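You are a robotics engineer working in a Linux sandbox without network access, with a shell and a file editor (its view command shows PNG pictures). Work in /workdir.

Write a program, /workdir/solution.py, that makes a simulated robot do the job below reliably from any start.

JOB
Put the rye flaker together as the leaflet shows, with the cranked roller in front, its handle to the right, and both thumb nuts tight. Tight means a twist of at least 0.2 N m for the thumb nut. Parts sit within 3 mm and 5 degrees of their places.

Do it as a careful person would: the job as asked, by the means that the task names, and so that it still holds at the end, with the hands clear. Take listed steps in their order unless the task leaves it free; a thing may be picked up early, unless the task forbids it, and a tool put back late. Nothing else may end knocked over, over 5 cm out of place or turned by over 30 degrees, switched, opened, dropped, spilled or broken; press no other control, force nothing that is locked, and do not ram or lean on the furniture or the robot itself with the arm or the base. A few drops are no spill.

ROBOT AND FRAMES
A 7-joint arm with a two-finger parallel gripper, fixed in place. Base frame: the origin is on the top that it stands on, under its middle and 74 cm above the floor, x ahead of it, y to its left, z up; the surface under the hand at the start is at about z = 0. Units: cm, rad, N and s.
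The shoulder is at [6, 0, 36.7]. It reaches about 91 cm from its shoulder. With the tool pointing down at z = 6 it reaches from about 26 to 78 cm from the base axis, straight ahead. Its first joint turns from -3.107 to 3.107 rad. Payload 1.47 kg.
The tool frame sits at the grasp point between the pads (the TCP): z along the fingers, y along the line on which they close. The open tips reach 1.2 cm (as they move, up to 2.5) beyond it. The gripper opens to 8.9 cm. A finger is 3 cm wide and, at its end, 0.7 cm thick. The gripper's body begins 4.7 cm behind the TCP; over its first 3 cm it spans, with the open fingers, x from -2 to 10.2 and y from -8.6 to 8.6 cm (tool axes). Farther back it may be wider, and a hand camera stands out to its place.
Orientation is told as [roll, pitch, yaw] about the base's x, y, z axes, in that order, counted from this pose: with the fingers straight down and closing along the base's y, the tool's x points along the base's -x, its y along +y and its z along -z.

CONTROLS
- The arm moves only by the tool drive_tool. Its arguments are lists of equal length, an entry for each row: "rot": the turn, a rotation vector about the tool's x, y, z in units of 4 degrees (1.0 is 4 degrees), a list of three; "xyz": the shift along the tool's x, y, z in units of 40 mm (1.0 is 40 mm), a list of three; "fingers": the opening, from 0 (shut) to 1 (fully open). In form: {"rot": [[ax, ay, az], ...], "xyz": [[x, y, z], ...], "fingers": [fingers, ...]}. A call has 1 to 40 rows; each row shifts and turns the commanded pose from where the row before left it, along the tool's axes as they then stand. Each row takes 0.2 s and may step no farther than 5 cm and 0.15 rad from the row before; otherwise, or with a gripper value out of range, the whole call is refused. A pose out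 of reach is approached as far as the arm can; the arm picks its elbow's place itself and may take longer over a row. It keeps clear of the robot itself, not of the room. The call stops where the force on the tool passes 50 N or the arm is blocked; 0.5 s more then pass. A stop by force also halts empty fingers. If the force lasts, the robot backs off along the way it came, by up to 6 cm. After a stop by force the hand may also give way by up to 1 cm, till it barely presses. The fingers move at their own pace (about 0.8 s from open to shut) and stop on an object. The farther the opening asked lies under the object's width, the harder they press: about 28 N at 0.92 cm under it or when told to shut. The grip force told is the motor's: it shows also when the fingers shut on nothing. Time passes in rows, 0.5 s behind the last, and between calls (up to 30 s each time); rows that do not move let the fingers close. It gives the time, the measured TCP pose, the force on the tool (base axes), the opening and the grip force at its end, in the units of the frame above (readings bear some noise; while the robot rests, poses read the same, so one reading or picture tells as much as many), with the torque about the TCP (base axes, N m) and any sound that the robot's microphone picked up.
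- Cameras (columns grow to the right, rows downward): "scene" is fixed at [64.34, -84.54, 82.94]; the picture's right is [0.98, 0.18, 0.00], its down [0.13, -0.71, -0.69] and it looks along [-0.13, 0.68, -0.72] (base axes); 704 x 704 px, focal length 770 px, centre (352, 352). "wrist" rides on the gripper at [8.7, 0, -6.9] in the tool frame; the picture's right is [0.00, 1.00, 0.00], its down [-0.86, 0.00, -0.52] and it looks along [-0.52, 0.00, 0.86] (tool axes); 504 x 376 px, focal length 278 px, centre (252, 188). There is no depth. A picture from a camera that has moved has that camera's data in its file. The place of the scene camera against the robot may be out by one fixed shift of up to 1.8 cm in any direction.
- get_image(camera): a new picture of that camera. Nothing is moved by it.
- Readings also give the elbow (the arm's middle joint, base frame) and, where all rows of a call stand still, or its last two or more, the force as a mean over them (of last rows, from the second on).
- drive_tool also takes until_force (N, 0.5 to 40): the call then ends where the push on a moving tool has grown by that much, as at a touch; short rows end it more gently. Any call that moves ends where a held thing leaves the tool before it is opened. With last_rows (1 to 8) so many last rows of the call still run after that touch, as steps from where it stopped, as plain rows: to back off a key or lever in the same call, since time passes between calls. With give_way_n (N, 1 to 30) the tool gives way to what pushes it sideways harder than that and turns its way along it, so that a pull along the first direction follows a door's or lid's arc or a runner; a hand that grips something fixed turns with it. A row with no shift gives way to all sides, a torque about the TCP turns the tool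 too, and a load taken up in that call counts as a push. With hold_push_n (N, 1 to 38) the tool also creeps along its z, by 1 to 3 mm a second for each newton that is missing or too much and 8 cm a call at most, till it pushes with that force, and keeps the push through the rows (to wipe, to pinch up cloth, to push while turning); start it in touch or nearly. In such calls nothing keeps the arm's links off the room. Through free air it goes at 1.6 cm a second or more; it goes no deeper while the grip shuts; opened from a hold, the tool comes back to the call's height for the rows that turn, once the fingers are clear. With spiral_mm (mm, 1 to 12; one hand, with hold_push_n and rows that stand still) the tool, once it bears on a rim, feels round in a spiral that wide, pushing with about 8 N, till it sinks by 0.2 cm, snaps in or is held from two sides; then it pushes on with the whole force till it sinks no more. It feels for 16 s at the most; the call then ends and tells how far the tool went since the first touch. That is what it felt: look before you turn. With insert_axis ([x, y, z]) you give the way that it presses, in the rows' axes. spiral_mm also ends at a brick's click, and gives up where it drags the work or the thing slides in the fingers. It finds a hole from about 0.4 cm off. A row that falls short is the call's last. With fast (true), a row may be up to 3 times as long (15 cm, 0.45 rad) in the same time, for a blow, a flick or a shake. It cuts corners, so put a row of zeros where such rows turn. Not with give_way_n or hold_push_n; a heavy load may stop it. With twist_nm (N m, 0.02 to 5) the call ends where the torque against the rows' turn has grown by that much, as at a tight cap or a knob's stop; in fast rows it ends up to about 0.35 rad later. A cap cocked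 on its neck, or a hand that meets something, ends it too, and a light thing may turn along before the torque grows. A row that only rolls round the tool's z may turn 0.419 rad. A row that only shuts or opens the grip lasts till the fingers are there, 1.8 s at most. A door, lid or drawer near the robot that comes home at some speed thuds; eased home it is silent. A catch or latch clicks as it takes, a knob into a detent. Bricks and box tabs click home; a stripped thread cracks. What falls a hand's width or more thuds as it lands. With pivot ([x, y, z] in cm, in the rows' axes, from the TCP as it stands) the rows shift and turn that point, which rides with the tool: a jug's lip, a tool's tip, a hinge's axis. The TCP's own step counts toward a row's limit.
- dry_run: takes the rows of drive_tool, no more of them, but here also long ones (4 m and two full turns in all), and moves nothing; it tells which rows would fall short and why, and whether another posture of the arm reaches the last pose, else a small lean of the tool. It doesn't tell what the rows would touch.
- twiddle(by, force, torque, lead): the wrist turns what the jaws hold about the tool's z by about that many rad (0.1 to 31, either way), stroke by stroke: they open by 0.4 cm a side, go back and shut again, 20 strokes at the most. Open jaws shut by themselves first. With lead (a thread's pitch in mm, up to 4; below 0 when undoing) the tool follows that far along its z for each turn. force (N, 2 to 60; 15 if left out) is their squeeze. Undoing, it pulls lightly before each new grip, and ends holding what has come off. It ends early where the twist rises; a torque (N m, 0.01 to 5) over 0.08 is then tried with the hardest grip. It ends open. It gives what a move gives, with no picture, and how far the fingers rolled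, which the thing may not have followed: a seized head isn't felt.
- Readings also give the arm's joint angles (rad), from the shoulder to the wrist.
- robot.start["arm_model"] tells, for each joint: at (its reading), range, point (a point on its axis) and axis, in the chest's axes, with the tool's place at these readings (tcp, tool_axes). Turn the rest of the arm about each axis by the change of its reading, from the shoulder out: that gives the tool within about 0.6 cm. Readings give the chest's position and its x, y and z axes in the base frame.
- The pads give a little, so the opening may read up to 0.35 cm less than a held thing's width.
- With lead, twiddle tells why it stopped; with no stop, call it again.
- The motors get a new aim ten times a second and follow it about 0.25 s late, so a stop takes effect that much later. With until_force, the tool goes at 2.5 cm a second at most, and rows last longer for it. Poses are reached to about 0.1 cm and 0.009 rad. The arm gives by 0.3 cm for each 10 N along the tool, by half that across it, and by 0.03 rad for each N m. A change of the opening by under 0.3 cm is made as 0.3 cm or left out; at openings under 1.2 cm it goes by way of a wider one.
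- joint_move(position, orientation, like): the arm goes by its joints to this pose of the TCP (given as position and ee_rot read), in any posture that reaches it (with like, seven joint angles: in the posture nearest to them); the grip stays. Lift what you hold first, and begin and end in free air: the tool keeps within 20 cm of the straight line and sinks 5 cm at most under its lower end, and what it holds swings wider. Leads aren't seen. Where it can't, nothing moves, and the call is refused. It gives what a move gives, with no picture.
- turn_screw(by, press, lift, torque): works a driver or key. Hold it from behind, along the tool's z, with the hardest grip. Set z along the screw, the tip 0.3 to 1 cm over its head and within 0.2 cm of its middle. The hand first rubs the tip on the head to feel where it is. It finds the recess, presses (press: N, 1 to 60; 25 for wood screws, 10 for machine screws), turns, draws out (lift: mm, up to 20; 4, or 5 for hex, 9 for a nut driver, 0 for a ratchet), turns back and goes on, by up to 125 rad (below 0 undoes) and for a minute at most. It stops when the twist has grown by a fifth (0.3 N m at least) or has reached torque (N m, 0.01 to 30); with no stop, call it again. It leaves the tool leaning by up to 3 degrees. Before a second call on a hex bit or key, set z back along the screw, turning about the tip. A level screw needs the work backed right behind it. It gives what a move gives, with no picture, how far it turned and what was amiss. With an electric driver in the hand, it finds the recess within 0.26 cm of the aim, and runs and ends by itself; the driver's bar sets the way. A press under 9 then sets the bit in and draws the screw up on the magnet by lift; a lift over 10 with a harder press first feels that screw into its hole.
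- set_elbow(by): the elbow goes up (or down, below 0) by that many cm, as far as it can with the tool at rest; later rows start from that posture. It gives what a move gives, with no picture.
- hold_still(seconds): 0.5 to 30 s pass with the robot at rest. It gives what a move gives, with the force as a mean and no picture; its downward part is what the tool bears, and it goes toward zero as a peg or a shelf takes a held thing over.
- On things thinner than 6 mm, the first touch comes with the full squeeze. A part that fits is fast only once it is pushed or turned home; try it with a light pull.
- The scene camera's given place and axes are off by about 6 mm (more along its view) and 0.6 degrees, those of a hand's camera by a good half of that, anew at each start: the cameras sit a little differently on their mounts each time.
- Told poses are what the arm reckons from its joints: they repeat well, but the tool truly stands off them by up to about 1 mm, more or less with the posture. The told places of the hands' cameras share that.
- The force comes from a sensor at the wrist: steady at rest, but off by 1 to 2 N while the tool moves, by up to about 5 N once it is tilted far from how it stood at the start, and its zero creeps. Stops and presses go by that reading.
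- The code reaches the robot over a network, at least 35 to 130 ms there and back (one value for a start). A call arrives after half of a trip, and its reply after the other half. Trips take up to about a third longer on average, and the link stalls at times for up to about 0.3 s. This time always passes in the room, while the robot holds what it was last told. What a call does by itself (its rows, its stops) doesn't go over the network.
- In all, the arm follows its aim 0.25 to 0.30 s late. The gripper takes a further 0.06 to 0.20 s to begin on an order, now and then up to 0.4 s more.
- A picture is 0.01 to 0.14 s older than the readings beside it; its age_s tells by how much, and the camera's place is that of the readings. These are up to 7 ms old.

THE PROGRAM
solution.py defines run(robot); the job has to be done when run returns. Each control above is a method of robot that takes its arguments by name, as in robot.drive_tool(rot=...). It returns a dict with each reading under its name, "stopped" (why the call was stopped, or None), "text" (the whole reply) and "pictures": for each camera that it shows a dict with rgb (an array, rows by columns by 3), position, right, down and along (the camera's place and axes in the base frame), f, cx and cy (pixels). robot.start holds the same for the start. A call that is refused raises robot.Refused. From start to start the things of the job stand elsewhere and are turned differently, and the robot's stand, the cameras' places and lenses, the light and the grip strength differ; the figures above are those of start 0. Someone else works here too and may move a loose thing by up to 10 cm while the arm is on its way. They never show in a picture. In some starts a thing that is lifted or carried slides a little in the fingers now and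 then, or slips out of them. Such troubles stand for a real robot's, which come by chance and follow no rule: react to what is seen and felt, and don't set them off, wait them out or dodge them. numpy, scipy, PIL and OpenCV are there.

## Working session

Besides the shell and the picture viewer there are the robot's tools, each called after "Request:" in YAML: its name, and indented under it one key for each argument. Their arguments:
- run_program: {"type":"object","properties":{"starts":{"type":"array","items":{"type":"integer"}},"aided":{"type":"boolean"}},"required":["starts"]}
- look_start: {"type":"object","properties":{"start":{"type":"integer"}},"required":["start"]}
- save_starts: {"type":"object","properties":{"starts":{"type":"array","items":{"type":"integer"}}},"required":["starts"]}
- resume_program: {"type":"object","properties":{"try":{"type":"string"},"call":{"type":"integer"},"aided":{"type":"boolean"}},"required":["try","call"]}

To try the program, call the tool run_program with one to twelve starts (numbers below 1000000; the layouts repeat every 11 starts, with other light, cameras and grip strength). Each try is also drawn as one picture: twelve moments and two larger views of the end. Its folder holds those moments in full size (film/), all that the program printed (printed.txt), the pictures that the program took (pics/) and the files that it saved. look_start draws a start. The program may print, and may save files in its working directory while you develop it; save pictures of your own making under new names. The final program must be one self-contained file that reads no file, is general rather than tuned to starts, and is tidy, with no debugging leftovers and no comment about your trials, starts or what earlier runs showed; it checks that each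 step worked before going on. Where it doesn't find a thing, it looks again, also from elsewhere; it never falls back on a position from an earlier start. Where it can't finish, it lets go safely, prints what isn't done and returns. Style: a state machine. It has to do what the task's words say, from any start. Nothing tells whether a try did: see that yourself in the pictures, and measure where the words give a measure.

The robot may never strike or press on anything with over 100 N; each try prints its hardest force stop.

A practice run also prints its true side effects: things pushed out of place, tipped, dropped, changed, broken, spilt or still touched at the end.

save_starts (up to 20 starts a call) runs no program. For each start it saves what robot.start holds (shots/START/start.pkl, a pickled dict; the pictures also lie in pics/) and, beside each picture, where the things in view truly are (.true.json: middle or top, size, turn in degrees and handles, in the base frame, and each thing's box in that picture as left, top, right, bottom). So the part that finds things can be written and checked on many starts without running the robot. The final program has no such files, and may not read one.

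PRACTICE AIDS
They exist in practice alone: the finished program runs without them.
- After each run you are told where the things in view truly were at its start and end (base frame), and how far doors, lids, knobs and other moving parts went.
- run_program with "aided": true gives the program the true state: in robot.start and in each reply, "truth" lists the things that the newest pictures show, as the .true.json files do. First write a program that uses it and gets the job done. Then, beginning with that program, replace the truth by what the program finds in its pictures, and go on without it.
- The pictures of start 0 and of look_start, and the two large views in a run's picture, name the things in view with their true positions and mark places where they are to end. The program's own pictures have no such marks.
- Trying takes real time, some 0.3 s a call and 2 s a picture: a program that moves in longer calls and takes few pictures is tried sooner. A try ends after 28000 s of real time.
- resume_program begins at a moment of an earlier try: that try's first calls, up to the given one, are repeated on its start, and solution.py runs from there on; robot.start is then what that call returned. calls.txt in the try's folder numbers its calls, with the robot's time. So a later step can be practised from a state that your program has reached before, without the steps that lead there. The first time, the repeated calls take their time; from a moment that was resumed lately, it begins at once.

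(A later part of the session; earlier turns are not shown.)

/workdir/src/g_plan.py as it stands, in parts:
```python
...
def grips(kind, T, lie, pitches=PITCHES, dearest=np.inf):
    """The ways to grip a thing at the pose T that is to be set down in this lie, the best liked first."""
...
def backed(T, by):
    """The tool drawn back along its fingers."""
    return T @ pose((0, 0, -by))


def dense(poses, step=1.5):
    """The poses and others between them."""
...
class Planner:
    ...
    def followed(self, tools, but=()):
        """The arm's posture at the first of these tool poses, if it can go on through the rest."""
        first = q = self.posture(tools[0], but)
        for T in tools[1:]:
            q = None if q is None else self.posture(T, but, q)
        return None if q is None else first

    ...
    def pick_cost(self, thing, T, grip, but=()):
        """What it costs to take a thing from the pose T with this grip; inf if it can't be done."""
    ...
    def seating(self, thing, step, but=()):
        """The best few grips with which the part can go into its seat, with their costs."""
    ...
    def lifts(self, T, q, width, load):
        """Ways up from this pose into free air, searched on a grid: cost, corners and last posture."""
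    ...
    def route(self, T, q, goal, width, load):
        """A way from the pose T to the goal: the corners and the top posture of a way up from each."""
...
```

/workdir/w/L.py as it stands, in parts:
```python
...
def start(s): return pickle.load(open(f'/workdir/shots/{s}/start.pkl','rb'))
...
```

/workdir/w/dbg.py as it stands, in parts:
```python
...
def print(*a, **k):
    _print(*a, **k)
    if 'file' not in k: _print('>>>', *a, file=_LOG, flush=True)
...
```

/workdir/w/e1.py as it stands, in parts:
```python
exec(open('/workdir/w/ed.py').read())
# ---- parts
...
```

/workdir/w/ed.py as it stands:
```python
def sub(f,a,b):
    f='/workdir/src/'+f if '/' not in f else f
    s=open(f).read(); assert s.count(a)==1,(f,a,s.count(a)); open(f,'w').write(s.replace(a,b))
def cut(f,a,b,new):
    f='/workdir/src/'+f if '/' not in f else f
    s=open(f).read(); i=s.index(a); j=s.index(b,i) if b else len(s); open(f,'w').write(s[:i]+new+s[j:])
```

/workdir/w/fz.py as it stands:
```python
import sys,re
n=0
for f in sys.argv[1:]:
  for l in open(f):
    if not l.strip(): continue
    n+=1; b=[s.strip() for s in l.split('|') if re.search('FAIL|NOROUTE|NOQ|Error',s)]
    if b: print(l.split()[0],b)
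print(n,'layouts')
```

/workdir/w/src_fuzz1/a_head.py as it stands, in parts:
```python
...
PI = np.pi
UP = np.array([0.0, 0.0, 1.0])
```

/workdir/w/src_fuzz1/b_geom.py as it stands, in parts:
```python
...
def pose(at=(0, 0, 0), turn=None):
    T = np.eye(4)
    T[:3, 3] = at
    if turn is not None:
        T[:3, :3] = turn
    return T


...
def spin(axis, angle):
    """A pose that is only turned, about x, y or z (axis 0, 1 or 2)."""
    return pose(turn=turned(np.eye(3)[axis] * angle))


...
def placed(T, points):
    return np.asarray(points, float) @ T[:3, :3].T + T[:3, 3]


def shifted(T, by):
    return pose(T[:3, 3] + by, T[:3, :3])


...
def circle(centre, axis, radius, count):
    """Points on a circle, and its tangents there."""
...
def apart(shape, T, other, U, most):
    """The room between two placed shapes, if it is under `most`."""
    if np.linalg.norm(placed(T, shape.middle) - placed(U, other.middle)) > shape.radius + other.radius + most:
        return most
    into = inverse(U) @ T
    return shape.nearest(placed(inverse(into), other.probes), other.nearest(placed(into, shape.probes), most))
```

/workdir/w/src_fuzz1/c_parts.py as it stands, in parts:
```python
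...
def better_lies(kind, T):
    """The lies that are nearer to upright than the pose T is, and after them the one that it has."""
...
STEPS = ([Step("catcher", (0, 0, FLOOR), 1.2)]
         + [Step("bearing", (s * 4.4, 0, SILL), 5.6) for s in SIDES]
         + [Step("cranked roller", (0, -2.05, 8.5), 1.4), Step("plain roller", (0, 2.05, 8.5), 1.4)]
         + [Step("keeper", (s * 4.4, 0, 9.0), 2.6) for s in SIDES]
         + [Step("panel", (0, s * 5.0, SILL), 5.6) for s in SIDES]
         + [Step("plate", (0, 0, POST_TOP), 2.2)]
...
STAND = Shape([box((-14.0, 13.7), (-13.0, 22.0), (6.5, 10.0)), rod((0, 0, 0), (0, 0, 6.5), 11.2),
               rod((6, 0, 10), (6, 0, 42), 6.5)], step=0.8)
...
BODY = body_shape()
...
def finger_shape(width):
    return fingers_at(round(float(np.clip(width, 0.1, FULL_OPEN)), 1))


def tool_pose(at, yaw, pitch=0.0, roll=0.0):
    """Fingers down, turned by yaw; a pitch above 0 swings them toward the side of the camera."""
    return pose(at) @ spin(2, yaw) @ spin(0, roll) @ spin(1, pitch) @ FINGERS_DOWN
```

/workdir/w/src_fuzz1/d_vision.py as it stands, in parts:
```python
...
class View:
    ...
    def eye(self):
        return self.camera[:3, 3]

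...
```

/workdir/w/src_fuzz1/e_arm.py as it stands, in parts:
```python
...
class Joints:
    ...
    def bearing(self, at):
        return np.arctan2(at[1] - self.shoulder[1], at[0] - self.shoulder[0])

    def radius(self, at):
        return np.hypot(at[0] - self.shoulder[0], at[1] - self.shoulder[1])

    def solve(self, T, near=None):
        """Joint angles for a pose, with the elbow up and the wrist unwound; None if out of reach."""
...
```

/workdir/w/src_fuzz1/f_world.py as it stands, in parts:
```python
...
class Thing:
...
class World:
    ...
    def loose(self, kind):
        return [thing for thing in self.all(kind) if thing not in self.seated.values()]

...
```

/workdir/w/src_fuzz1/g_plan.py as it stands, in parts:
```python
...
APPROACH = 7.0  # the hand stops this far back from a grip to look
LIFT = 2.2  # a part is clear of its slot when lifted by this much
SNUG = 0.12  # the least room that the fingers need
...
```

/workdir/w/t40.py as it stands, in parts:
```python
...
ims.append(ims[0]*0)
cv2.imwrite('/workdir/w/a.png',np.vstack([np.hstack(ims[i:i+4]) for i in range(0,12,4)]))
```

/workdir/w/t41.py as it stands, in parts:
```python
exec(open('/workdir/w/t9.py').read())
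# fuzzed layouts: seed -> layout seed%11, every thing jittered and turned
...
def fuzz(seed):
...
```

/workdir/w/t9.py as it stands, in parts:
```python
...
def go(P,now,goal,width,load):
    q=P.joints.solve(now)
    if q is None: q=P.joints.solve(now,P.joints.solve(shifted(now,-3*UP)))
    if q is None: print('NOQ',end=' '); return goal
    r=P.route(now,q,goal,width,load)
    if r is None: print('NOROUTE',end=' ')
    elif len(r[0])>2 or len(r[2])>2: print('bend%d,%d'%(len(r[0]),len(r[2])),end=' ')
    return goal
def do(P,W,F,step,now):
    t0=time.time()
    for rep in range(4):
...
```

```bash
cd /workdir && python3 - <<'EOF'
exec(open('/workdir/w/ed.py').read())
sub('/workdir/w/t9.py','''    if r is None: print('NOROUTE',end=' ')
''','''    if r is None:
        J=P.joints; b=(J.bearing(goal[:3,3])+J.bearing(now[:3,3]))/2; M=tool_pose(J.shoulder+placed(spin(2,b),(44,0,0)),b+PI)
        r1=P.route(now,q,M,width,load); r2=P.route(M,J.solve(M),goal,width,load)
        print('detour' if r1 and r2 else 'NOROUTE[%s %s lifts %d %d]'%(bool(r1),bool(r2),len(P.lifts(now,q,width,load)),len(P.lifts(goal,J.solve(goal),width,load))),end=' ')
''')
EOF
(python3 w/t41.py 8 10 23 36 65 77 > w/o1.txt 2>&1 & python3 w/t41.py 87 89 96 98 100 12 > w/o2.txt 2>&1; wait); python3 w/fz.py w/o1.txt w/o2.txt
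cat > w/t43.py <<'EOF'
exec(open('/workdir/w/t41.py').read())
ims=[]
def why(P,W,J,t,seating):
    for lie in better_lies(t.kind,t.T):
        G=grips(t.kind,t.T,lie); c=collections.Counter()
        for g in G:
            tool=g.tool(t.T); tools=[backed(tool,APPROACH),tool,shifted(tool,LIFT*UP)]
            if P.followed(tools,(t,)) is None: r='ik' if any(J.solve(U) is None for U in tools) else 'arm'
            elif apart(finger_shape(g.width+.6),tool,t.shape,t.T,1.)<SNUG: r='self'
            else:
                r='ok' if np.isfinite(P.pick_cost(t,t.T,g)) else None
                if r is None:
                    r='+'.join(sorted({o.kind[:4]+'/'+nm for o in W.things+[STANDT] if o is not t for U in dense(tools,2.5) for nm,s in (('f',finger_shape(g.opening)),('b',BODY)) if apart(s,U,o.shape,o.T,1)<SNUG+.5*(nm=='b')})) or 'own/wall'
            c[r]+=1
        print('    ',t.kind,'r%.0f'%J.radius(t.middle),dict(c))
STANDT=Thing('nut',np.eye(4)); STANDT.shape=STAND; STANDT.kind='stand'
for a in sys.argv[1:]:
    s,kind=a.split(':'); J,W,P,F=fuzz(int(s))
    ks=[k for k,st in enumerate(STEPS) if st.kind.startswith(kind)]
    for st in STEPS[:ks[0]]:
        t=W.loose(st.kind)[0]; t.T=F.T@pose(st.seat); t.carrier=F; W.seated[st]=t
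    for k in ks:
        step=STEPS[k]; seating=P.seating(W.loose(step.kind)[0],step); print(s,step.kind,'seating',len(seating))
    for t in W.loose(step.kind): why(P,W,J,t,seating)
    k=3.2; im=np.full((400,400,3),255,np.uint8); c0=(F.at+J.shoulder*.5)[:2]/1.5
    px=lambda p:(((np.asarray(p)[...,:2]-c0)*(1,-1))*k+200).astype(np.int32)
    cv2.polylines(im,[px(W.table[ConvexHull(W.table).vertices])],True,(180,180,180))
    for o in W.things+[STANDT]:
        for so in o.shape.solids: cv2.polylines(im,[cv2.convexHull(px(placed(o.T,so.corners)))],True,(0,0,200) if o.kind==step.kind else (150,60,0),1)
    cv2.circle(im,tuple(map(int,px(J.shoulder))),int(72*k),(0,200,0)); cv2.putText(im,a,(5,20),0,.7,(0,0,0),2); ims.append(im)
while len(ims)%4: ims.append(ims[0]*0)
cv2.imwrite('/workdir/w/a.png',np.vstack([np.hstack(ims[i:i+4]) for i in range(0,len(ims),4)]))
EOF
python3 w/t43.py 3:bear 4:catc 17:cran 29:pane 33:nut 38:catc 38:cran 40:catc 42:catc 49:catc 51:bear 63:cran 83:keep 84:catc 87:nut 95:catc
```

```text
10 ['(park nut p10 w2.6) NOROUTE[False True lifts 12 12] nut p0 w2.6 5s']
36 ['(park nut p38 w2.6) NOROUTE[False True lifts 0 12] nut p0 w2.6 6s']
77 ['NOROUTE[False True lifts 0 10] cran p0 w4.0 1s']
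87 ['nut FAIL 8s']
89 ['NOROUTE[False True lifts 11 9] plat p10 w3.9 2s']
96 ['bend1,4 (park nut p30 w2.6) NOROUTE[False True lifts 0 12] nut p0 w2.6 7s']
12 layouts
3 bearing seating 10
3 bearing seating 10
     bearing r41 {'fram/b+fram/f+plai/b+rest/f': 10, 'fram/b': 9, 'fram/b+fram/f+plai/b+plai/f+rest/b+rest/f': 6, 'fram/b+fram/f+leaf/b+plai/b+plai/f+rest/b+rest/f': 6, 'fram/b+rest/f': 2, 'fram/b+fram/f+plai/b+plai/f+rest/f': 2, 'arm': 48, 'cran/f+fram/b': 2, 'cran/b+fram/b': 1, 'cran/f+fram/b+fram/f': 2, 'fram/b+fram/f+rest/f': 2, 'fram/b+fram/f': 1, 'cran/b+plai/b+rest/b': 3, 'fram/b+plai/b+rest/b': 1, 'catc/b+fram/b+fram/f': 1, 'ik': 6, 'cran/b+plai/b+plai/f+rest/b+rest/f': 2}
     bearing r33 {'stan/b': 13, 'ok': 61, 'ik': 15, 'stan/b+stan/f': 7, 'arm': 7, 'own/wall': 1}
4 catcher seating 0
     catcher r73 {'ik': 265, 'ok': 139, 'bear/b': 9, 'arm': 17, 'self': 12}
17 cranked roller seating 0
     cranked roller r37 {'ok': 43, 'ik': 8, 'arm': 1}
29 panel seating 10
29 panel seating 10
     panel r73 {'ik': 58, 'fram/b': 5, 'fram/b+keep/b': 2, 'bear/b+cran/b+fram/b+fram/f+keep/b': 4, 'fram/b+fram/f+keep/b': 6, 'ok': 2, 'fram/b+fram/f': 1, 'bear/b+cran/b+fram/b+fram/f+keep/b+keep/f': 2, 'bear/b+cran/b+fram/b+fram/f+keep/b+keep/f+plai/b': 1, 'fram/b+keep/f': 2, 'bear/b+cran/b+fram/b+keep/b': 1, 'bear/b+fram/b+fram/f+keep/b+keep/f': 1, 'fram/b+fram/f+keep/b+keep/f': 1, 'arm': 6, 'bear/b+fram/b+fram/f+keep/b+keep/f+plai/b': 2, 'bear/f+fram/b+fram/f+keep/f+plai/f': 6, 'cran/b+fram/b+fram/f+keep/b': 1, 'bear/b+bear/f+fram/b+fram/f+keep/b+keep/f+plai/b': 2, 'bear/b+bear/f+cran/b+fram/b+fram/f+keep/b+keep/f+plai/b': 1}
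     panel r76 {'ik': 64, 'ok': 31, 'arm': 9}
33 nut seating 12
33 nut seating 12
     nut r54 {'bear/b+bear/f+cran/b+cran/f+fram/b+fram/f+keep/b+keep/f+plai/b+plat/b+plat/f+rest/f': 1, 'bear/b+bear/f+cran/b+cran/f+fram/b+fram/f+keep/b+keep/f+pane/b+plai/b+plat/b+plat/f+rest/f': 1, 'cran/b+cran/f+fram/b+keep/b+pane/b+plai/b+plat/b': 1, 'cran/b+fram/b+keep/b+plai/b+plat/b': 1, 'bear/b+cran/b+fram/b+fram/f+keep/b+pane/b+plai/b+plat/b+plat/f': 3, 'bear/b+fram/b+fram/f+keep/b+pane/b+plai/b+plat/b+plat/f': 1, 'bear/b+bear/f+fram/b+fram/f+keep/b+keep/f+pane/b+pane/f+plai/b+plai/f+plat/b+plat/f': 2, 'bear/b+bear/f+cran/b+fram/b+fram/f+keep/b+keep/f+plai/b+plai/f+plat/b+plat/f': 2, 'fram/b+keep/b+plat/b': 1, 'cran/b+cran/f+fram/b+keep/b+pane/b+plat/b': 1, 'bear/b+bear/f+cran/b+cran/f+fram/b+fram/f+keep/b+keep/f+pane/b+plat/b+plat/f+rest/f': 1, 'bear/b+bear/f+cran/b+cran/f+fram/b+fram/f+keep/b+keep/f+pane/b+plai/b+plai/f+plat/b+plat/f+rest/f': 2, 'bear/b+bear/f+cran/b+cran/f+fram/b+fram/f+keep/b+keep/f+plat/b+plat/f+rest/f': 1, 'cran/b+fram/b+keep/b+pane/b+plat/b': 1, 'bear/b+cran/b+cran/f+fram/b+fram/f+keep/b+keep/f+pane/b+plai/b+plat/b+plat/f': 2, 'keep/b+plat/b': 1, 'fram/b+fram/f+keep/b+pane/b+plat/b': 1, 'bear/b+bear/f+cran/b+fram/b+fram/f+keep/b+keep/f+pane/b+pane/f+plai/b+plai/f+plat/b+plat/f': 2, 'fram/b+fram/f+pane/b+plat/b+rest/b': 1, 'bear/b+bear/f+fram/b+fram/f+keep/b+keep/f+pane/b+pane/f+plai/b+plat/b+plat/f': 2, 'bear/b+bear/f+cran/b+fram/b+fram/f+keep/b+keep/f+pane/b+plai/b+plai/f+plat/b+plat/f': 2, 'bear/b+bear/f+fram/b+fram/f+keep/b+keep/f+pane/b+plai/b+plai/f+plat/b+plat/f+rest/b': 2, 'bear/b+bear/f+cran/b+cran/f+fram/f+keep/b+keep/f+plai/b+plai/f+plat/b+plat/f': 4, 'fram/b+plat/b': 2, 'cran/b+fram/b+plat/b': 1, 'bear/f+cran/b+cran/f+fram/b+keep/b+keep/f+plat/b+rest/f':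 1, 'arm': 57, 'bear/f+cran/b+cran/f+keep/b+keep/f+plat/b+rest/f': 1, 'fram/b+plat/b+rest/f': 1, 'plat/b': 1, 'fram/b+plat/b+rest/b': 1, 'bear/b+bear/f+fram/b+fram/f+keep/b+keep/f+pane/b+pane/f+plat/b+plat/f': 2, 'rest/b': 7, 'rest/f': 2, 'cran/b+cran/f+fram/b': 1, 'cran/b+cran/f': 3, 'fram/b+rest/f': 1, 'bear/b+bear/f+cran/b+cran/f+fram/f+keep/b+keep/f+plat/b+plat/f': 4, 'ik': 20, 'fram/b+fram/f+pane/b+pane/f+plat/b+rest/b+rest/f': 2, 'bear/b+bear/f+fram/b+fram/f+keep/b+keep/f+pane/b+pane/f+plai/b+plai/f+plat/b+plat/f+rest/b+rest/f': 2, 'fram/b+fram/f+plat/b+rest/b+rest/f': 2, 'bear/b+bear/f+catc/f+fram/b+fram/f+keep/b+keep/f+pane/b+pane/f+plai/b+plai/f+plat/b+rest/b+rest/f': 2, 'bear/b+bear/f+cran/b+cran/f+fram/f+keep/b+keep/f+plat/b': 3, 'bear/b+bear/f+catc/f+fram/b+fram/f+keep/b+pane/b+pane/f+plai/f+plat/b+rest/b+rest/f': 1, 'bear/b+bear/f+catc/b+catc/f+cran/f+fram/b+fram/f+keep/b+keep/f+pane/b+pane/f+plai/b+plai/f+plat/b': 1, 'bear/b+bear/f+catc/b+catc/f+cran/b+cran/f+fram/b+fram/f+keep/b+pane/b+pane/f+plai/f+plat/b': 1, 'bear/f+cran/b+cran/f+fram/f': 1}
     nut r66 {'rest/b+rest/f': 19, 'ok': 47, 'ik': 57, 'rest/f': 2, 'rest/b': 8, 'fram/b+plat/b+rest/b+rest/f': 1, 'bear/b+cran/b+fram/b+keep/b+plat/b': 1, 'arm': 21}
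38 catcher seating 2
     catcher r82 {'ik': 417, 'self': 5, 'leaf/b+leaf/f': 8, 'arm': 12}
38 cranked roller seating 0
     cranked roller r36 {'ok': 36, 'ik': 11, 'fram/b': 2, 'arm': 3}
40 catcher seating 0
     catcher r77 {'ik': 382, 'ok': 24, 'self': 13, 'pane/b+pane/f': 4, 'arm': 19}
42 catcher seating 0
     catcher r41 {'ok': 335, 'arm': 31, 'ik': 11, 'self': 58, 'pane/b': 4, 'bear/b': 2, 'hold/b+pane/b': 1}
49 catcher seating 0
     catcher r78 {'ik': 336, 'ok': 49, 'leaf/f+pane/f': 2, 'leaf/f': 3, 'arm': 17, 'self': 14, 'pane/b': 10, 'leaf/b': 6, 'hold/b+pane/b': 1, 'hold/b': 1, 'leaf/b+leaf/f': 3}
51 bearing seating 10
51 bearing seating 10
     bearing r45 {'cran/b+cran/f+rest/b+rest/f': 32, 'cran/f+rest/b+rest/f': 6, 'cran/f+rest/f': 5, 'cran/b+cran/f+rest/f': 4, 'cran/f': 4, 'cran/b': 2, 'ok': 20, 'rest/f': 1, 'keep/b+rest/f': 1, 'cran/b+rest/b': 3, 'ik': 8, 'cran/b+plai/b+rest/b': 1, 'keep/b': 1, 'arm': 12, 'cran/b+cran/f+plai/b+rest/b': 1, 'cran/b+cran/f+rest/b': 1, 'cran/b+cran/f+keep/b+rest/b+rest/f': 1, 'cran/b+cran/f+plai/b+rest/b+rest/f': 1}
     bearing r73 {'ik': 92, 'pane/f': 4, 'arm': 8}
63 cranked roller seating 0
     cranked roller r38 {'ok': 35, 'ik': 12, 'bear/b': 2, 'arm': 3}
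83 keeper seating 10
83 keeper seating 10
     keeper r26 {'ok': 60, 'arm': 11, 'ik': 30, 'nut/b': 1, 'own/wall': 1, 'stan/b': 1}
     keeper r49 {'bear/b+bear/f+fram/b+fram/f+plai/b+plai/f': 10, 'bear/b+bear/f+fram/b+fram/f+plai/b': 5, 'bear/b+bear/f+fram/b+fram/f': 1, 'bear/b+bear/f+cran/b+fram/b+fram/f+plai/b+plai/f': 7, 'bear/b+bear/f+fram/b+fram/f+leaf/b': 1, 'bear/b+fram/b+fram/f+plai/b': 2, 'fram/b+fram/f': 3, 'bear/b+bear/f+cran/b+cran/f+fram/b+fram/f+plai/b+plai/f': 6, 'fram/b+fram/f+leaf/b': 3, 'arm': 35, 'bear/b+fram/b+fram/f': 1, 'bear/b+fram/b+fram/f+leaf/b': 1, 'ik': 14, 'cran/b+cran/f+fram/b': 1, 'cran/b+cran/f+fram/b+plai/b': 1, 'bear/b+bear/f+fram/b+fram/f+leaf/b+plai/b+plai/f': 1, 'cran/f': 4, 'cran/f+fram/b': 2, 'bear/b+bear/f+fram/b+fram/f+leaf/b+plai/b': 1, 'bear/b+bear/f+catc/f+cran/b+cran/f+fram/b+fram/f': 3, 'cran/f+rest/b': 2}
84 catcher seating 0
     catcher r81 {'ik': 416, 'ok': 12, 'self': 8, 'arm': 6}
87 nut seating 12
87 nut seating 12
     nut r23 {'stan/b+stan/f': 50, 'stan/b': 6, 'ok': 48, 'ik': 48, 'stan/f': 1, 'arm': 3}
     nut r31 {'bear/b+bear/f+fram/b+fram/f+keep/b+keep/f+pane/b+pane/f+plai/f+plat/b+plat/f+rest/b+rest/f': 4, 'ik': 26, 'fram/b+fram/f+pane/b+plat/b+rest/b': 1, 'fram/b+keep/b+pane/b+plat/b+rest/b+rest/f': 2, 'bear/b+fram/b+keep/b+plai/b+plat/b+rest/b+rest/f': 1, 'fram/b+fram/f+pane/b+pane/f+plai/f+plat/b+plat/f+rest/b+rest/f': 6, 'fram/b+fram/f+keep/b+pane/b+plai/b+plat/b+rest/b': 1, 'bear/b+fram/b+keep/b+pane/b+plat/b+rest/b+rest/f': 1, 'bear/b+bear/f+fram/b+fram/f+keep/b+keep/f+pane/b+plat/b+plat/f+rest/b': 1, 'bear/b+bear/f+fram/b+fram/f+keep/b+keep/f+pane/b+pane/f+plai/b+plai/f+plat/b+plat/f': 2, 'fram/b+fram/f+pane/b+plat/b+rest/b+rest/f': 2, 'bear/b+fram/b+fram/f+keep/b+pane/b+plai/b+plat/b+plat/f': 2, 'fram/b+fram/f+plat/b+rest/b':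 1, 'fram/b+keep/b+pane/b+plai/b+plat/b+rest/b+rest/f': 2, 'fram/b+plat/b+rest/b+rest/f': 3, 'bear/b+cran/b+fram/b+keep/b+pane/b+plai/b+plat/b+rest/b+rest/f': 1, 'bear/b+fram/b+fram/f+keep/b+pane/b+pane/f+plai/f+plat/b+plat/f+rest/b+rest/f': 2, 'fram/b+fram/f+pane/b+pane/f+plat/b+plat/f+rest/b+rest/f': 2, 'fram/f+pane/b+plat/b+rest/b': 1, 'fram/b+keep/b+plat/b+rest/b+rest/f': 1, 'bear/b+cran/b+fram/b+keep/b+pane/b+pane/f+plat/b+plat/f+rest/b+rest/f': 1, 'fram/b+keep/b+pane/b+pane/f+plat/b+plat/f+rest/b+rest/f': 1, 'fram/b+pane/b+plat/b+rest/b+rest/f': 1, 'arm': 64, 'rest/b+rest/f': 15, 'fram/f+plat/b+rest/b+rest/f': 2, 'fram/f+pane/b+pane/f+plai/f+plat/b+plat/f+rest/b+rest/f': 1, 'fram/f+leaf/b+pane/b+pane/f+plai/f+plat/b+plat/f+rest/b+rest/f': 1, 'fram/b+rest/b+rest/f': 2, 'leaf/b+rest/b+rest/f': 2, 'bear/b+bear/f+fram/b+fram/f+keep/b+keep/f+pane/b+pane/f+plai/b+plai/f+plat/b+plat/f+rest/b+rest/f': 2, 'bear/b+bear/f+cran/f+fram/b+fram/f+keep/b+keep/f+pane/b+pane/f+plai/b+plai/f+plat/b+rest/b+rest/f': 1, 'bear/b+bear/f+catc/f+cran/f+fram/b+fram/f+keep/b+keep/f+pane/f+plai/b+plai/f+plat/b+rest/b+rest/f': 1}
95 catcher seating 0
     catcher r81 {'ik': 368, 'ok': 31, 'arm': 41, 'pane/f': 2}
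```

View /workdir/w/a.png

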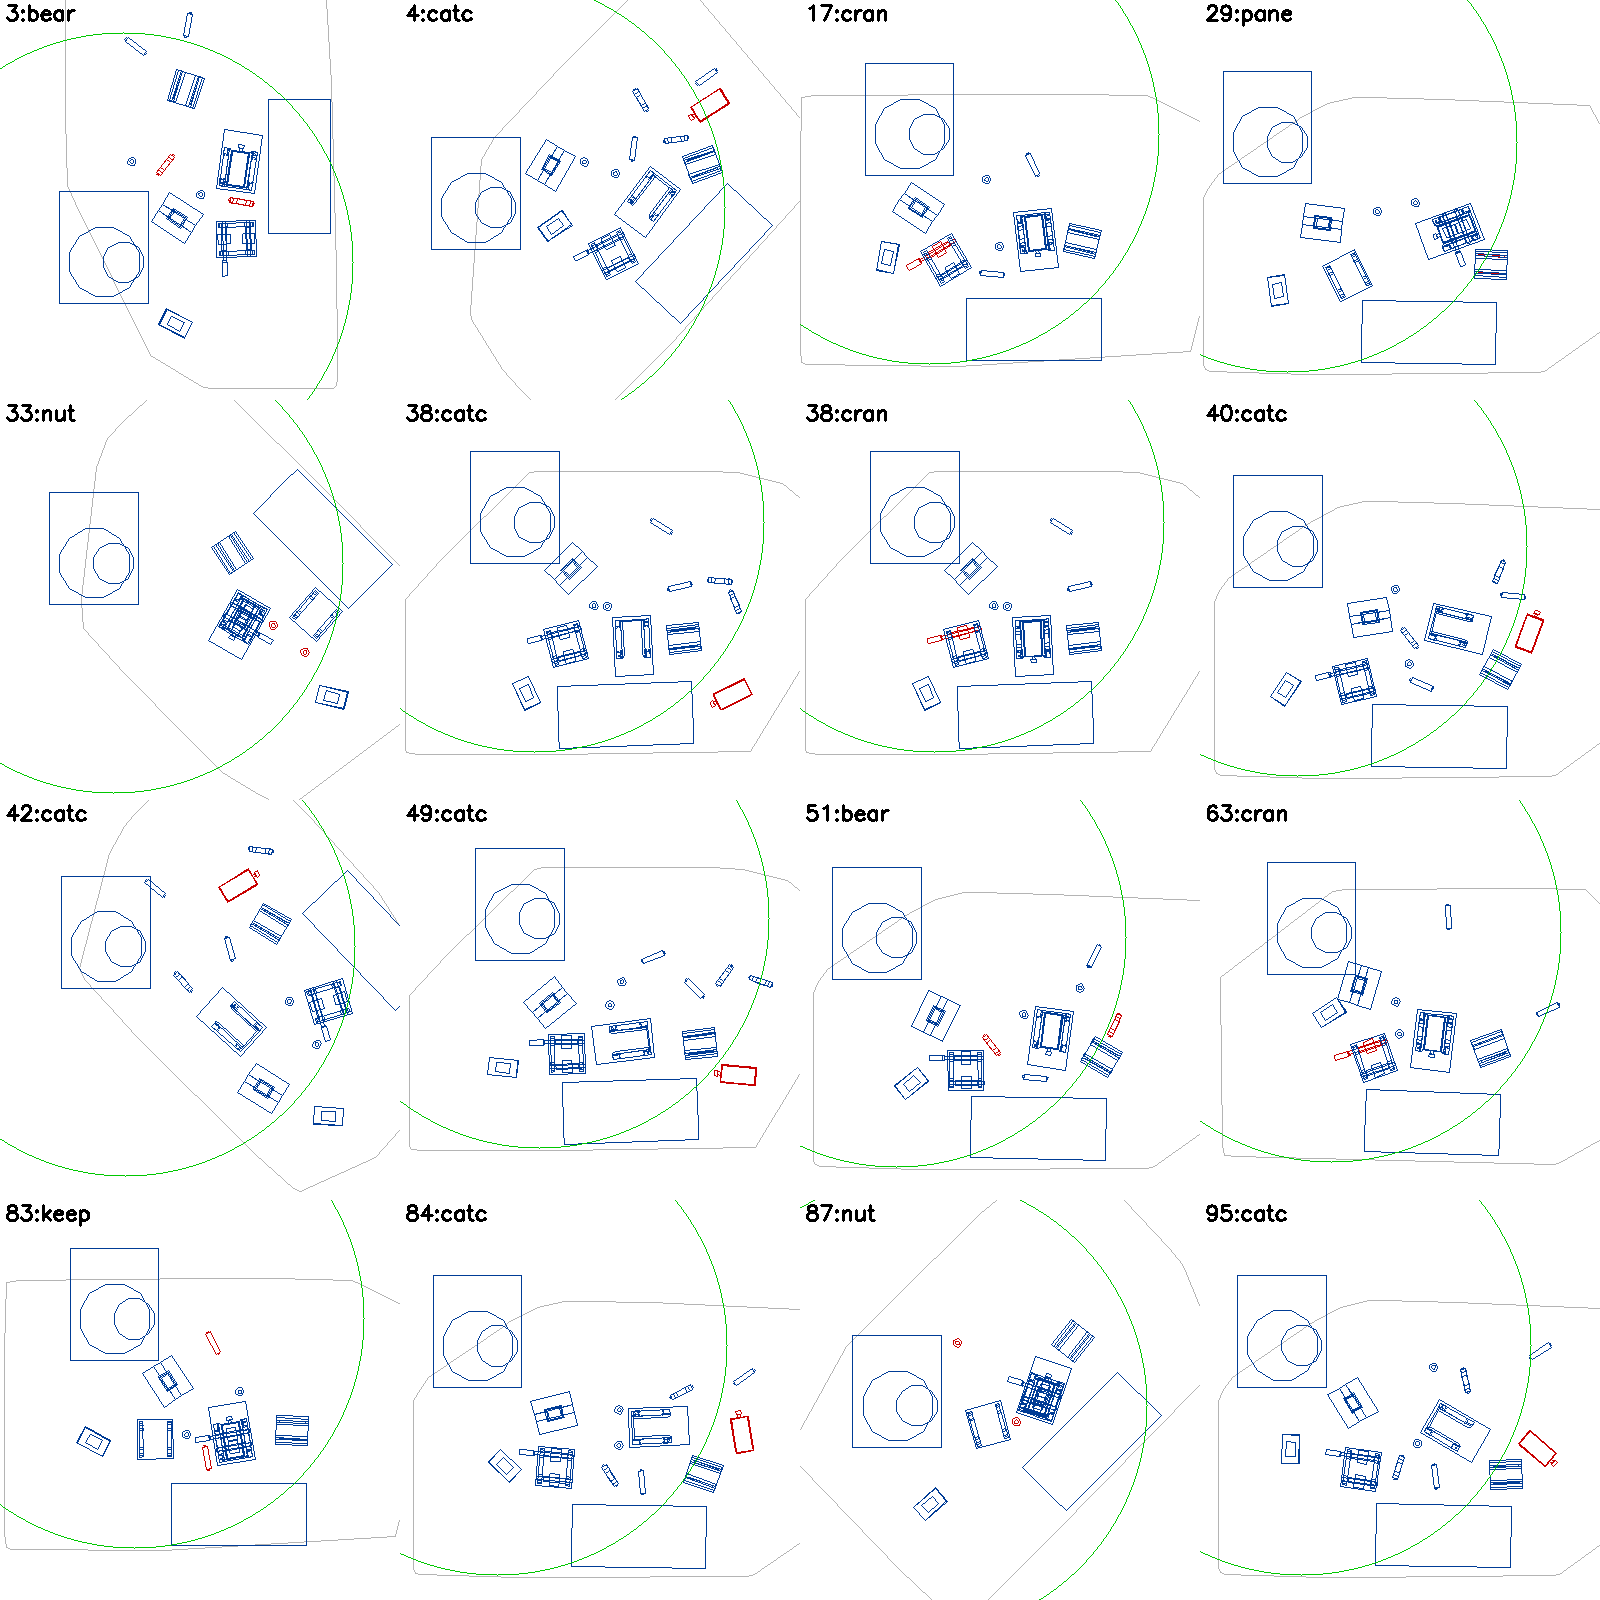

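```bash
cd /workdir && sed -n '396,404p' runs/024_start30/calls.txt | cut -c1-160; cat > solution.py <<'EOF'
import numpy as np
from scipy.spatial.transform import Rotation
def nut(robot, tag, o):
    p = robot.get_image(camera='wrist')
    n = [t for t in p['truth'] if t['name'] == 'thumb nut' and abs(t['centre'][0] - 39.7) < 1]
    print(tag, o['time'], o['position'], np.round(o['ee_rot'], 3), 'F', o['ft_force'], 'w', o['width'], 'q7', o['joint angles'][6], o.get('fingers rolled'), o.get('strokes'), o['stopped'], [(t['centre'], t['yaw'], t['tilt'], t['foot_top_z']) for t in n])
def run(robot):
    nut(robot, 'start', robot.start)
    for k in range(12):
        o = robot.twiddle(by=7.0, force=20.0, torque=0.32, lead=0.8)
        nut(robot, k, o)
        if o['stopped']: break
EOF
```

```text
396 826.1 s drive_tool
397 826.2 s get_image
398 827.9 s drive_tool
399 829.7 s drive_tool
400 892.0 s twiddle
401 952.1 s twiddle
402 1016.0 s twiddle
403 1083.8 s twiddle
404 1153.7 s twiddle
```

Request:
resume_program:
  try: "024_start30"
  call: 401
  aided: true

```text
start 30: the program ran to its end; ended at 987 s after 3 calls; force stops 0; side effects: none; picture: runs/025_start30/film.png
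truly, at the start (base frame, cm): flaker frame middle [42.3, -33.3, 6.9], turned -165.0 degrees; enamel catcher middle [75.0, -45.5, 1.7], turned 161.0 degrees; bronze bearing middle [50.7, -12.0, 1.5], turned -128.0 degrees; black keeper middle [67.0, -30.2, 1.3], turned 125.0 degrees; green panel middle [60.4, -37.7, 3.3], turned -169.0 degrees; bronze bearing middle [61.6, -22.8, 1.5], turned -59.0 degrees; black keeper middle [56.0, -1.6, 1.3], turned 78.0 degrees; green panel middle [61.4, -43.1, 3.3], turned -169.0 degrees; cranked roller middle [15.2, -36.7, 5.4], turned -164.0 degrees; plain roller middle [20.2, -43.3, 7.8], turned -164.0 degrees; top plate middle [16.4, -17.3, 1.1], turned -108.0 degrees; copper hopper middle [-2.3, -36.4, 3.6], turned -50.0 degrees; thumb nut middle [24.5, -28.5, 0.8], turned 173.0 degrees; thumb nut middle [30.0, -37.9, 0.8], turned -158.0 degrees; roller rest middle [19.1, -39.5, 4.0], turned -164.0 degrees; panel holder middle [60.9, -40.4, 1.1], turned -169.0 degrees
truly, at the end (base frame, cm): flaker frame middle [42.3, -33.3, 6.9], turned -165.0 degrees; enamel catcher middle [42.5, -34.5, 3.1], turned -165.0 degrees; bronze bearing middle [47.1, -34.4, 7.5], turned 14.0 degrees; black keeper middle [38.6, -36.6, 10.3], turned -165.0 degrees; green panel middle [41.6, -30.7, 8.8], turned -165.0 degrees; bronze bearing middle [38.5, -36.6, 7.5], turned 14.0 degrees; black keeper middle [47.1, -34.4, 10.3], turned -165.0 degrees; green panel middle [44.1, -40.4, 8.8], turned 15.0 degrees; cranked roller middle [39.3, -34.3, 6.1], turned -166.0 degrees; plain roller middle [43.3, -37.5, 8.5], turned 14.0 degrees; top plate middle [42.8, -35.5, 12.7], turned 14.0 degrees; copper hopper middle [-2.3, -36.4, 3.6], turned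 -50.0 degrees; thumb nut middle [39.7, -41.6, 13.2], turned 8.0 degrees; thumb nut middle [45.9, -29.4, 13.2], turned 26.0 degrees; leaflet middle [37.6, -59.3, 13.3], turned 178.0 degrees; roller rest middle [19.1, -39.5, 4.0], turned -164.0 degrees
start 952.1 [39.72, -41.56, 15.63] [ 0.005 -0.007 -1.166] F [-1.5, -0.8, 0.6] w 3.84 q7 2.946 15.708 6 None [([39.7, -41.6, 13.3], -157.0, 0, [12.5, 14.1])]
0 987.3 [39.69, -41.57, 15.65] [-0.007 -0.007  1.082] F [-1.6, -0.6, 1.0] w 3.88 q7 0.913 3.822 4 the twist at the wrist rose to the torque asked for [([39.7, -41.6, 13.2], 8.0, 0, [12.4, 14.0])]
```

```bash
cd /workdir && cat > solution.py <<'EOF'
import numpy as np
def say(tag, o):
    print(tag, o['time'], o['position'], 'F', o['ft_force'], 'T', o['ft_torque'], 'w', o['width'], o['grasp_force'], 'q7', o['joint angles'][6], (o['stopped'] or '')[:150])
def nut(robot):
    p = robot.get_image(camera='wrist')
    print('   ', [(t['yaw'], t['foot_top_z']) for t in p['truth'] if t['name'] == 'thumb nut' and abs(t['centre'][0] - 39.7) < 1])
def roll(robot, a, per, f, **k):
    n = int(np.ceil(abs(a) / per))
    return robot.drive_tool(rot=[[0, 0, np.degrees(a / n) / 4]] * n, xyz=[[0, 0, 0]] * n, fingers=[f] * n, **k)
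def still(robot, f, n=1): return robot.drive_tool(rot=[[0, 0, 0]] * n, xyz=[[0, 0, 0]] * n, fingers=[f] * n)
def run(robot):
    print(robot.start['arm_model']['range'] if 'arm_model' in robot.start else None)
    say('start', robot.start); nut(robot)
    o = robot.drive_tool(rot=[[0, 0, 0]], xyz=[[0, 0, 0.3 / 4]], fingers=[0.43]); say('down', o)
    say('back', roll(robot, -2.4, 0.4, 0.43))
    for k, (per, tw) in enumerate([(0.15, 0.33), (0.15, 0.33), (0.15, 0.33), (0.15, 0.22), (0.05, 0.22), (0.05, 0.6), (0.3, 0.6)]):
        q0 = None
        still(robot, 0); o = still(robot, 0, 2); say('shut', o); q0 = o['joint angles'][6]
        o = roll(robot, min(2.4, 20 * per), per, 0, twist_nm=tw); say('turn %s %s' % (per, tw), o)
        say('  rest', still(robot, 0, 3)); nut(robot)
        o = still(robot, 0.43); 
        roll(robot, -abs(o['joint angles'][6] - q0) - 1e-3, 0.4, 0.43)
EOF
```

```text
(no output)
```

Request:
resume_program:
  try: "024_start30"
  call: 401
  aided: true

```text
start 30: the program ran to its end; ended at 1024 s after 52 calls; force stops 0; side effects: none; picture: runs/026_start30/film.png
truly, at the start (base frame, cm): flaker frame middle [42.3, -33.3, 6.9], turned -165.0 degrees; enamel catcher middle [75.0, -45.5, 1.7], turned 161.0 degrees; bronze bearing middle [50.7, -12.0, 1.5], turned -128.0 degrees; black keeper middle [67.0, -30.2, 1.3], turned 125.0 degrees; green panel middle [60.4, -37.7, 3.3], turned -169.0 degrees; bronze bearing middle [61.6, -22.8, 1.5], turned -59.0 degrees; black keeper middle [56.0, -1.6, 1.3], turned 78.0 degrees; green panel middle [61.4, -43.1, 3.3], turned -169.0 degrees; cranked roller middle [15.2, -36.7, 5.4], turned -164.0 degrees; plain roller middle [20.2, -43.3, 7.8], turned -164.0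 degrees; top plate middle [16.4, -17.3, 1.1], turned -108.0 degrees; copper hopper middle [-2.3, -36.4, 3.6], turned -50.0 degrees; thumb nut middle [24.5, -28.5, 0.8], turned 173.0 degrees; thumb nut middle [30.0, -37.9, 0.8], turned -158.0 degrees; roller rest middle [19.1, -39.5, 4.0], turned -164.0 degrees; panel holder middle [60.9, -40.4, 1.1], turned -169.0 degrees
truly, at the end (base frame, cm): flaker frame middle [42.2, -33.3, 6.9], turned -165.0 degrees; enamel catcher middle [42.5, -34.5, 3.1], turned -165.0 degrees; bronze bearing middle [47.1, -34.4, 7.5], turned 14.0 degrees; black keeper middle [38.6, -36.6, 10.3], turned -165.0 degrees; green panel middle [41.6, -30.7, 8.8], turned -166.0 degrees; bronze bearing middle [38.5, -36.6, 7.5], turned 14.0 degrees; black keeper middle [47.1, -34.4, 10.3], turned -165.0 degrees; cranked roller middle [39.3, -34.3, 6.1], turned -166.0 degrees; plain roller middle [43.3, -37.5, 8.5], turned 14.0 degrees; top plate middle [42.8, -35.5, 12.7], turned 14.0 degrees; copper hopper middle [-2.3, -36.4, 3.6], turned -50.0 degrees; thumb nut middle [39.7, -41.6, 13.2], turned 2.0 degrees; thumb nut middle [45.9, -29.4, 13.2], turned 26.0 degrees; leaflet middle [37.6, -59.3, 13.3], turned 178.0 degrees; roller rest middle [19.1, -39.5, 4.0], turned -164.0 degrees; panel holder middle [60.9, -40.3, 1.1], turned -170.0 degrees
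956.9 [39.71, -41.58, 15.31] F [-3.4, -0.1, 0.9] T [0.12, -0.25, 0.0] w 2.57 28.2 q7 0.78 
turn 0.15 0.33 960.7 [39.72, -41.51, 15.29] F [-3.8, 1.8, 1.7] T [0.07, -0.26, 0.03] w 2.57 28.2 q7 2.946 
  rest 961.9 [39.72, -41.51, 15.29] F [-3.9, 1.5, 2.0] T [0.13, -0.25, -0.01] w 2.57 28.4 q7 2.948 
    [(66.0, [12.4, 14.0])]
shut 967.2 [39.71, -41.54, 15.28] F [-3.3, 0.5, 0.8] T [0.12, -0.28, 0.03] w 2.6 28.5 q7 0.995 
turn 0.15 0.33 972.6 [39.7, -41.51, 15.28] F [-2.2, 0.2, 0.9] T [0.13, -0.32, 0.02] w 2.57 27.6 q7 3.056 
  rest 973.8 [39.7, -41.51, 15.28] F [-1.8, 0.4, 0.7] T [0.18, -0.28, -0.03] w 2.57 27.7 q7 3.058 
    [(5.0, [12.4, 14.0])]
shut 979.0 [39.7, -41.54, 15.28] F [-1.5, -0.9, 1.3] T [0.24, -0.12, 0.06] w 2.6 28.0 q7 1.171 
turn 0.15 0.33 984.9 [39.73, -41.46, 15.36] F [-3.7, 2.3, 2.9] T [0.17, -0.3, 0.08] w 2.57 27.6 q7 3.058 
  rest 986.1 [39.73, -41.46, 15.36] F [-4.8, 2.6, 2.8] T [0.13, -0.27, 0.07] w 2.57 28.1 q7 3.061 
    [(3.0, [12.4, 14.0])]
shut 991.6 [39.77, -41.56, 15.27] F [-1.5, -0.6, 0.8] T [0.16, -0.24, 0.03] w 2.6 28.2 q7 1.168 
turn 0.15 0.22 992.9 [39.78, -41.56, 15.26] F [-1.7, -0.8, 0.7] T [0.14, -0.25, -0.01] w 2.57 28.2 q7 1.473 stopped in row 3: the torque grew by the amount asked; the commanded pose is now the measured one
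  rest 994.1 [39.79, -41.56, 15.25] F [-2.4, -1.3, 0.7] T [0.15, -0.24, 0.07] w 2.57 28.5 q7 1.47 
    [(3.0, [12.4, 14.0])]
shut 998.3 [39.81, -41.54, 15.21] F [-1.5, -0.6, 0.9] T [0.18, -0.26, 0.02] w 2.6 27.6 q7 1.164 
turn 0.05 0.22 1000.9 [39.79, -41.55, 15.2] F [-1.2, -0.8, 0.7] T [0.14, -0.23, -0.01] w 2.57 27.1 q7 1.475 stopped in row 7: the torque grew by the amount asked; the commanded pose is now the measured one
  rest 1002.1 [39.79, -41.55, 15.19] F [-1.4, -1.4, 0.7] T [0.24, -0.22, 0.06] w 2.57 27.7 q7 1.471 
    [(3.0, [12.4, 14.0])]
shut 1006.4 [39.79, -41.55, 15.19] F [-1.7, -0.2, 0.8] T [0.17, -0.25, 0.03] w 2.6 28.1 q7 1.161 
turn 0.05 0.6 1011.4 [39.81, -41.58, 15.17] F [-1.4, -1.0, 1.1] T [0.14, -0.27, 0.0] w 2.57 27.9 q7 2.161 
  rest 1012.5 [39.79, -41.58, 15.17] F [-1.6, -1.1, 0.8] T [0.16, -0.27, -0.07] w 2.57 27.7 q7 2.162 
    [(2.0, [12.4, 14.0])]
shut 1017.3 [39.74, -41.54, 15.2] F [-1.0, -2.0, 1.2] T [0.22, -0.22, 0.04] w 2.6 27.9 q7 1.155 
turn 0.3 0.6 1019.7 [39.76, -41.53, 15.18] F [-1.5, -0.7, 1.2] T [0.12, -0.26, 0.1] w 2.57 27.6 q7 3.056 
  rest 1020.9 [39.76, -41.53, 15.18] F [-1.6, -0.6, 1.2] T [0.11, -0.28, 0.06] w 2.57 27.5 q7 3.056 
    [(2.0, [12.4, 14.0])]
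```

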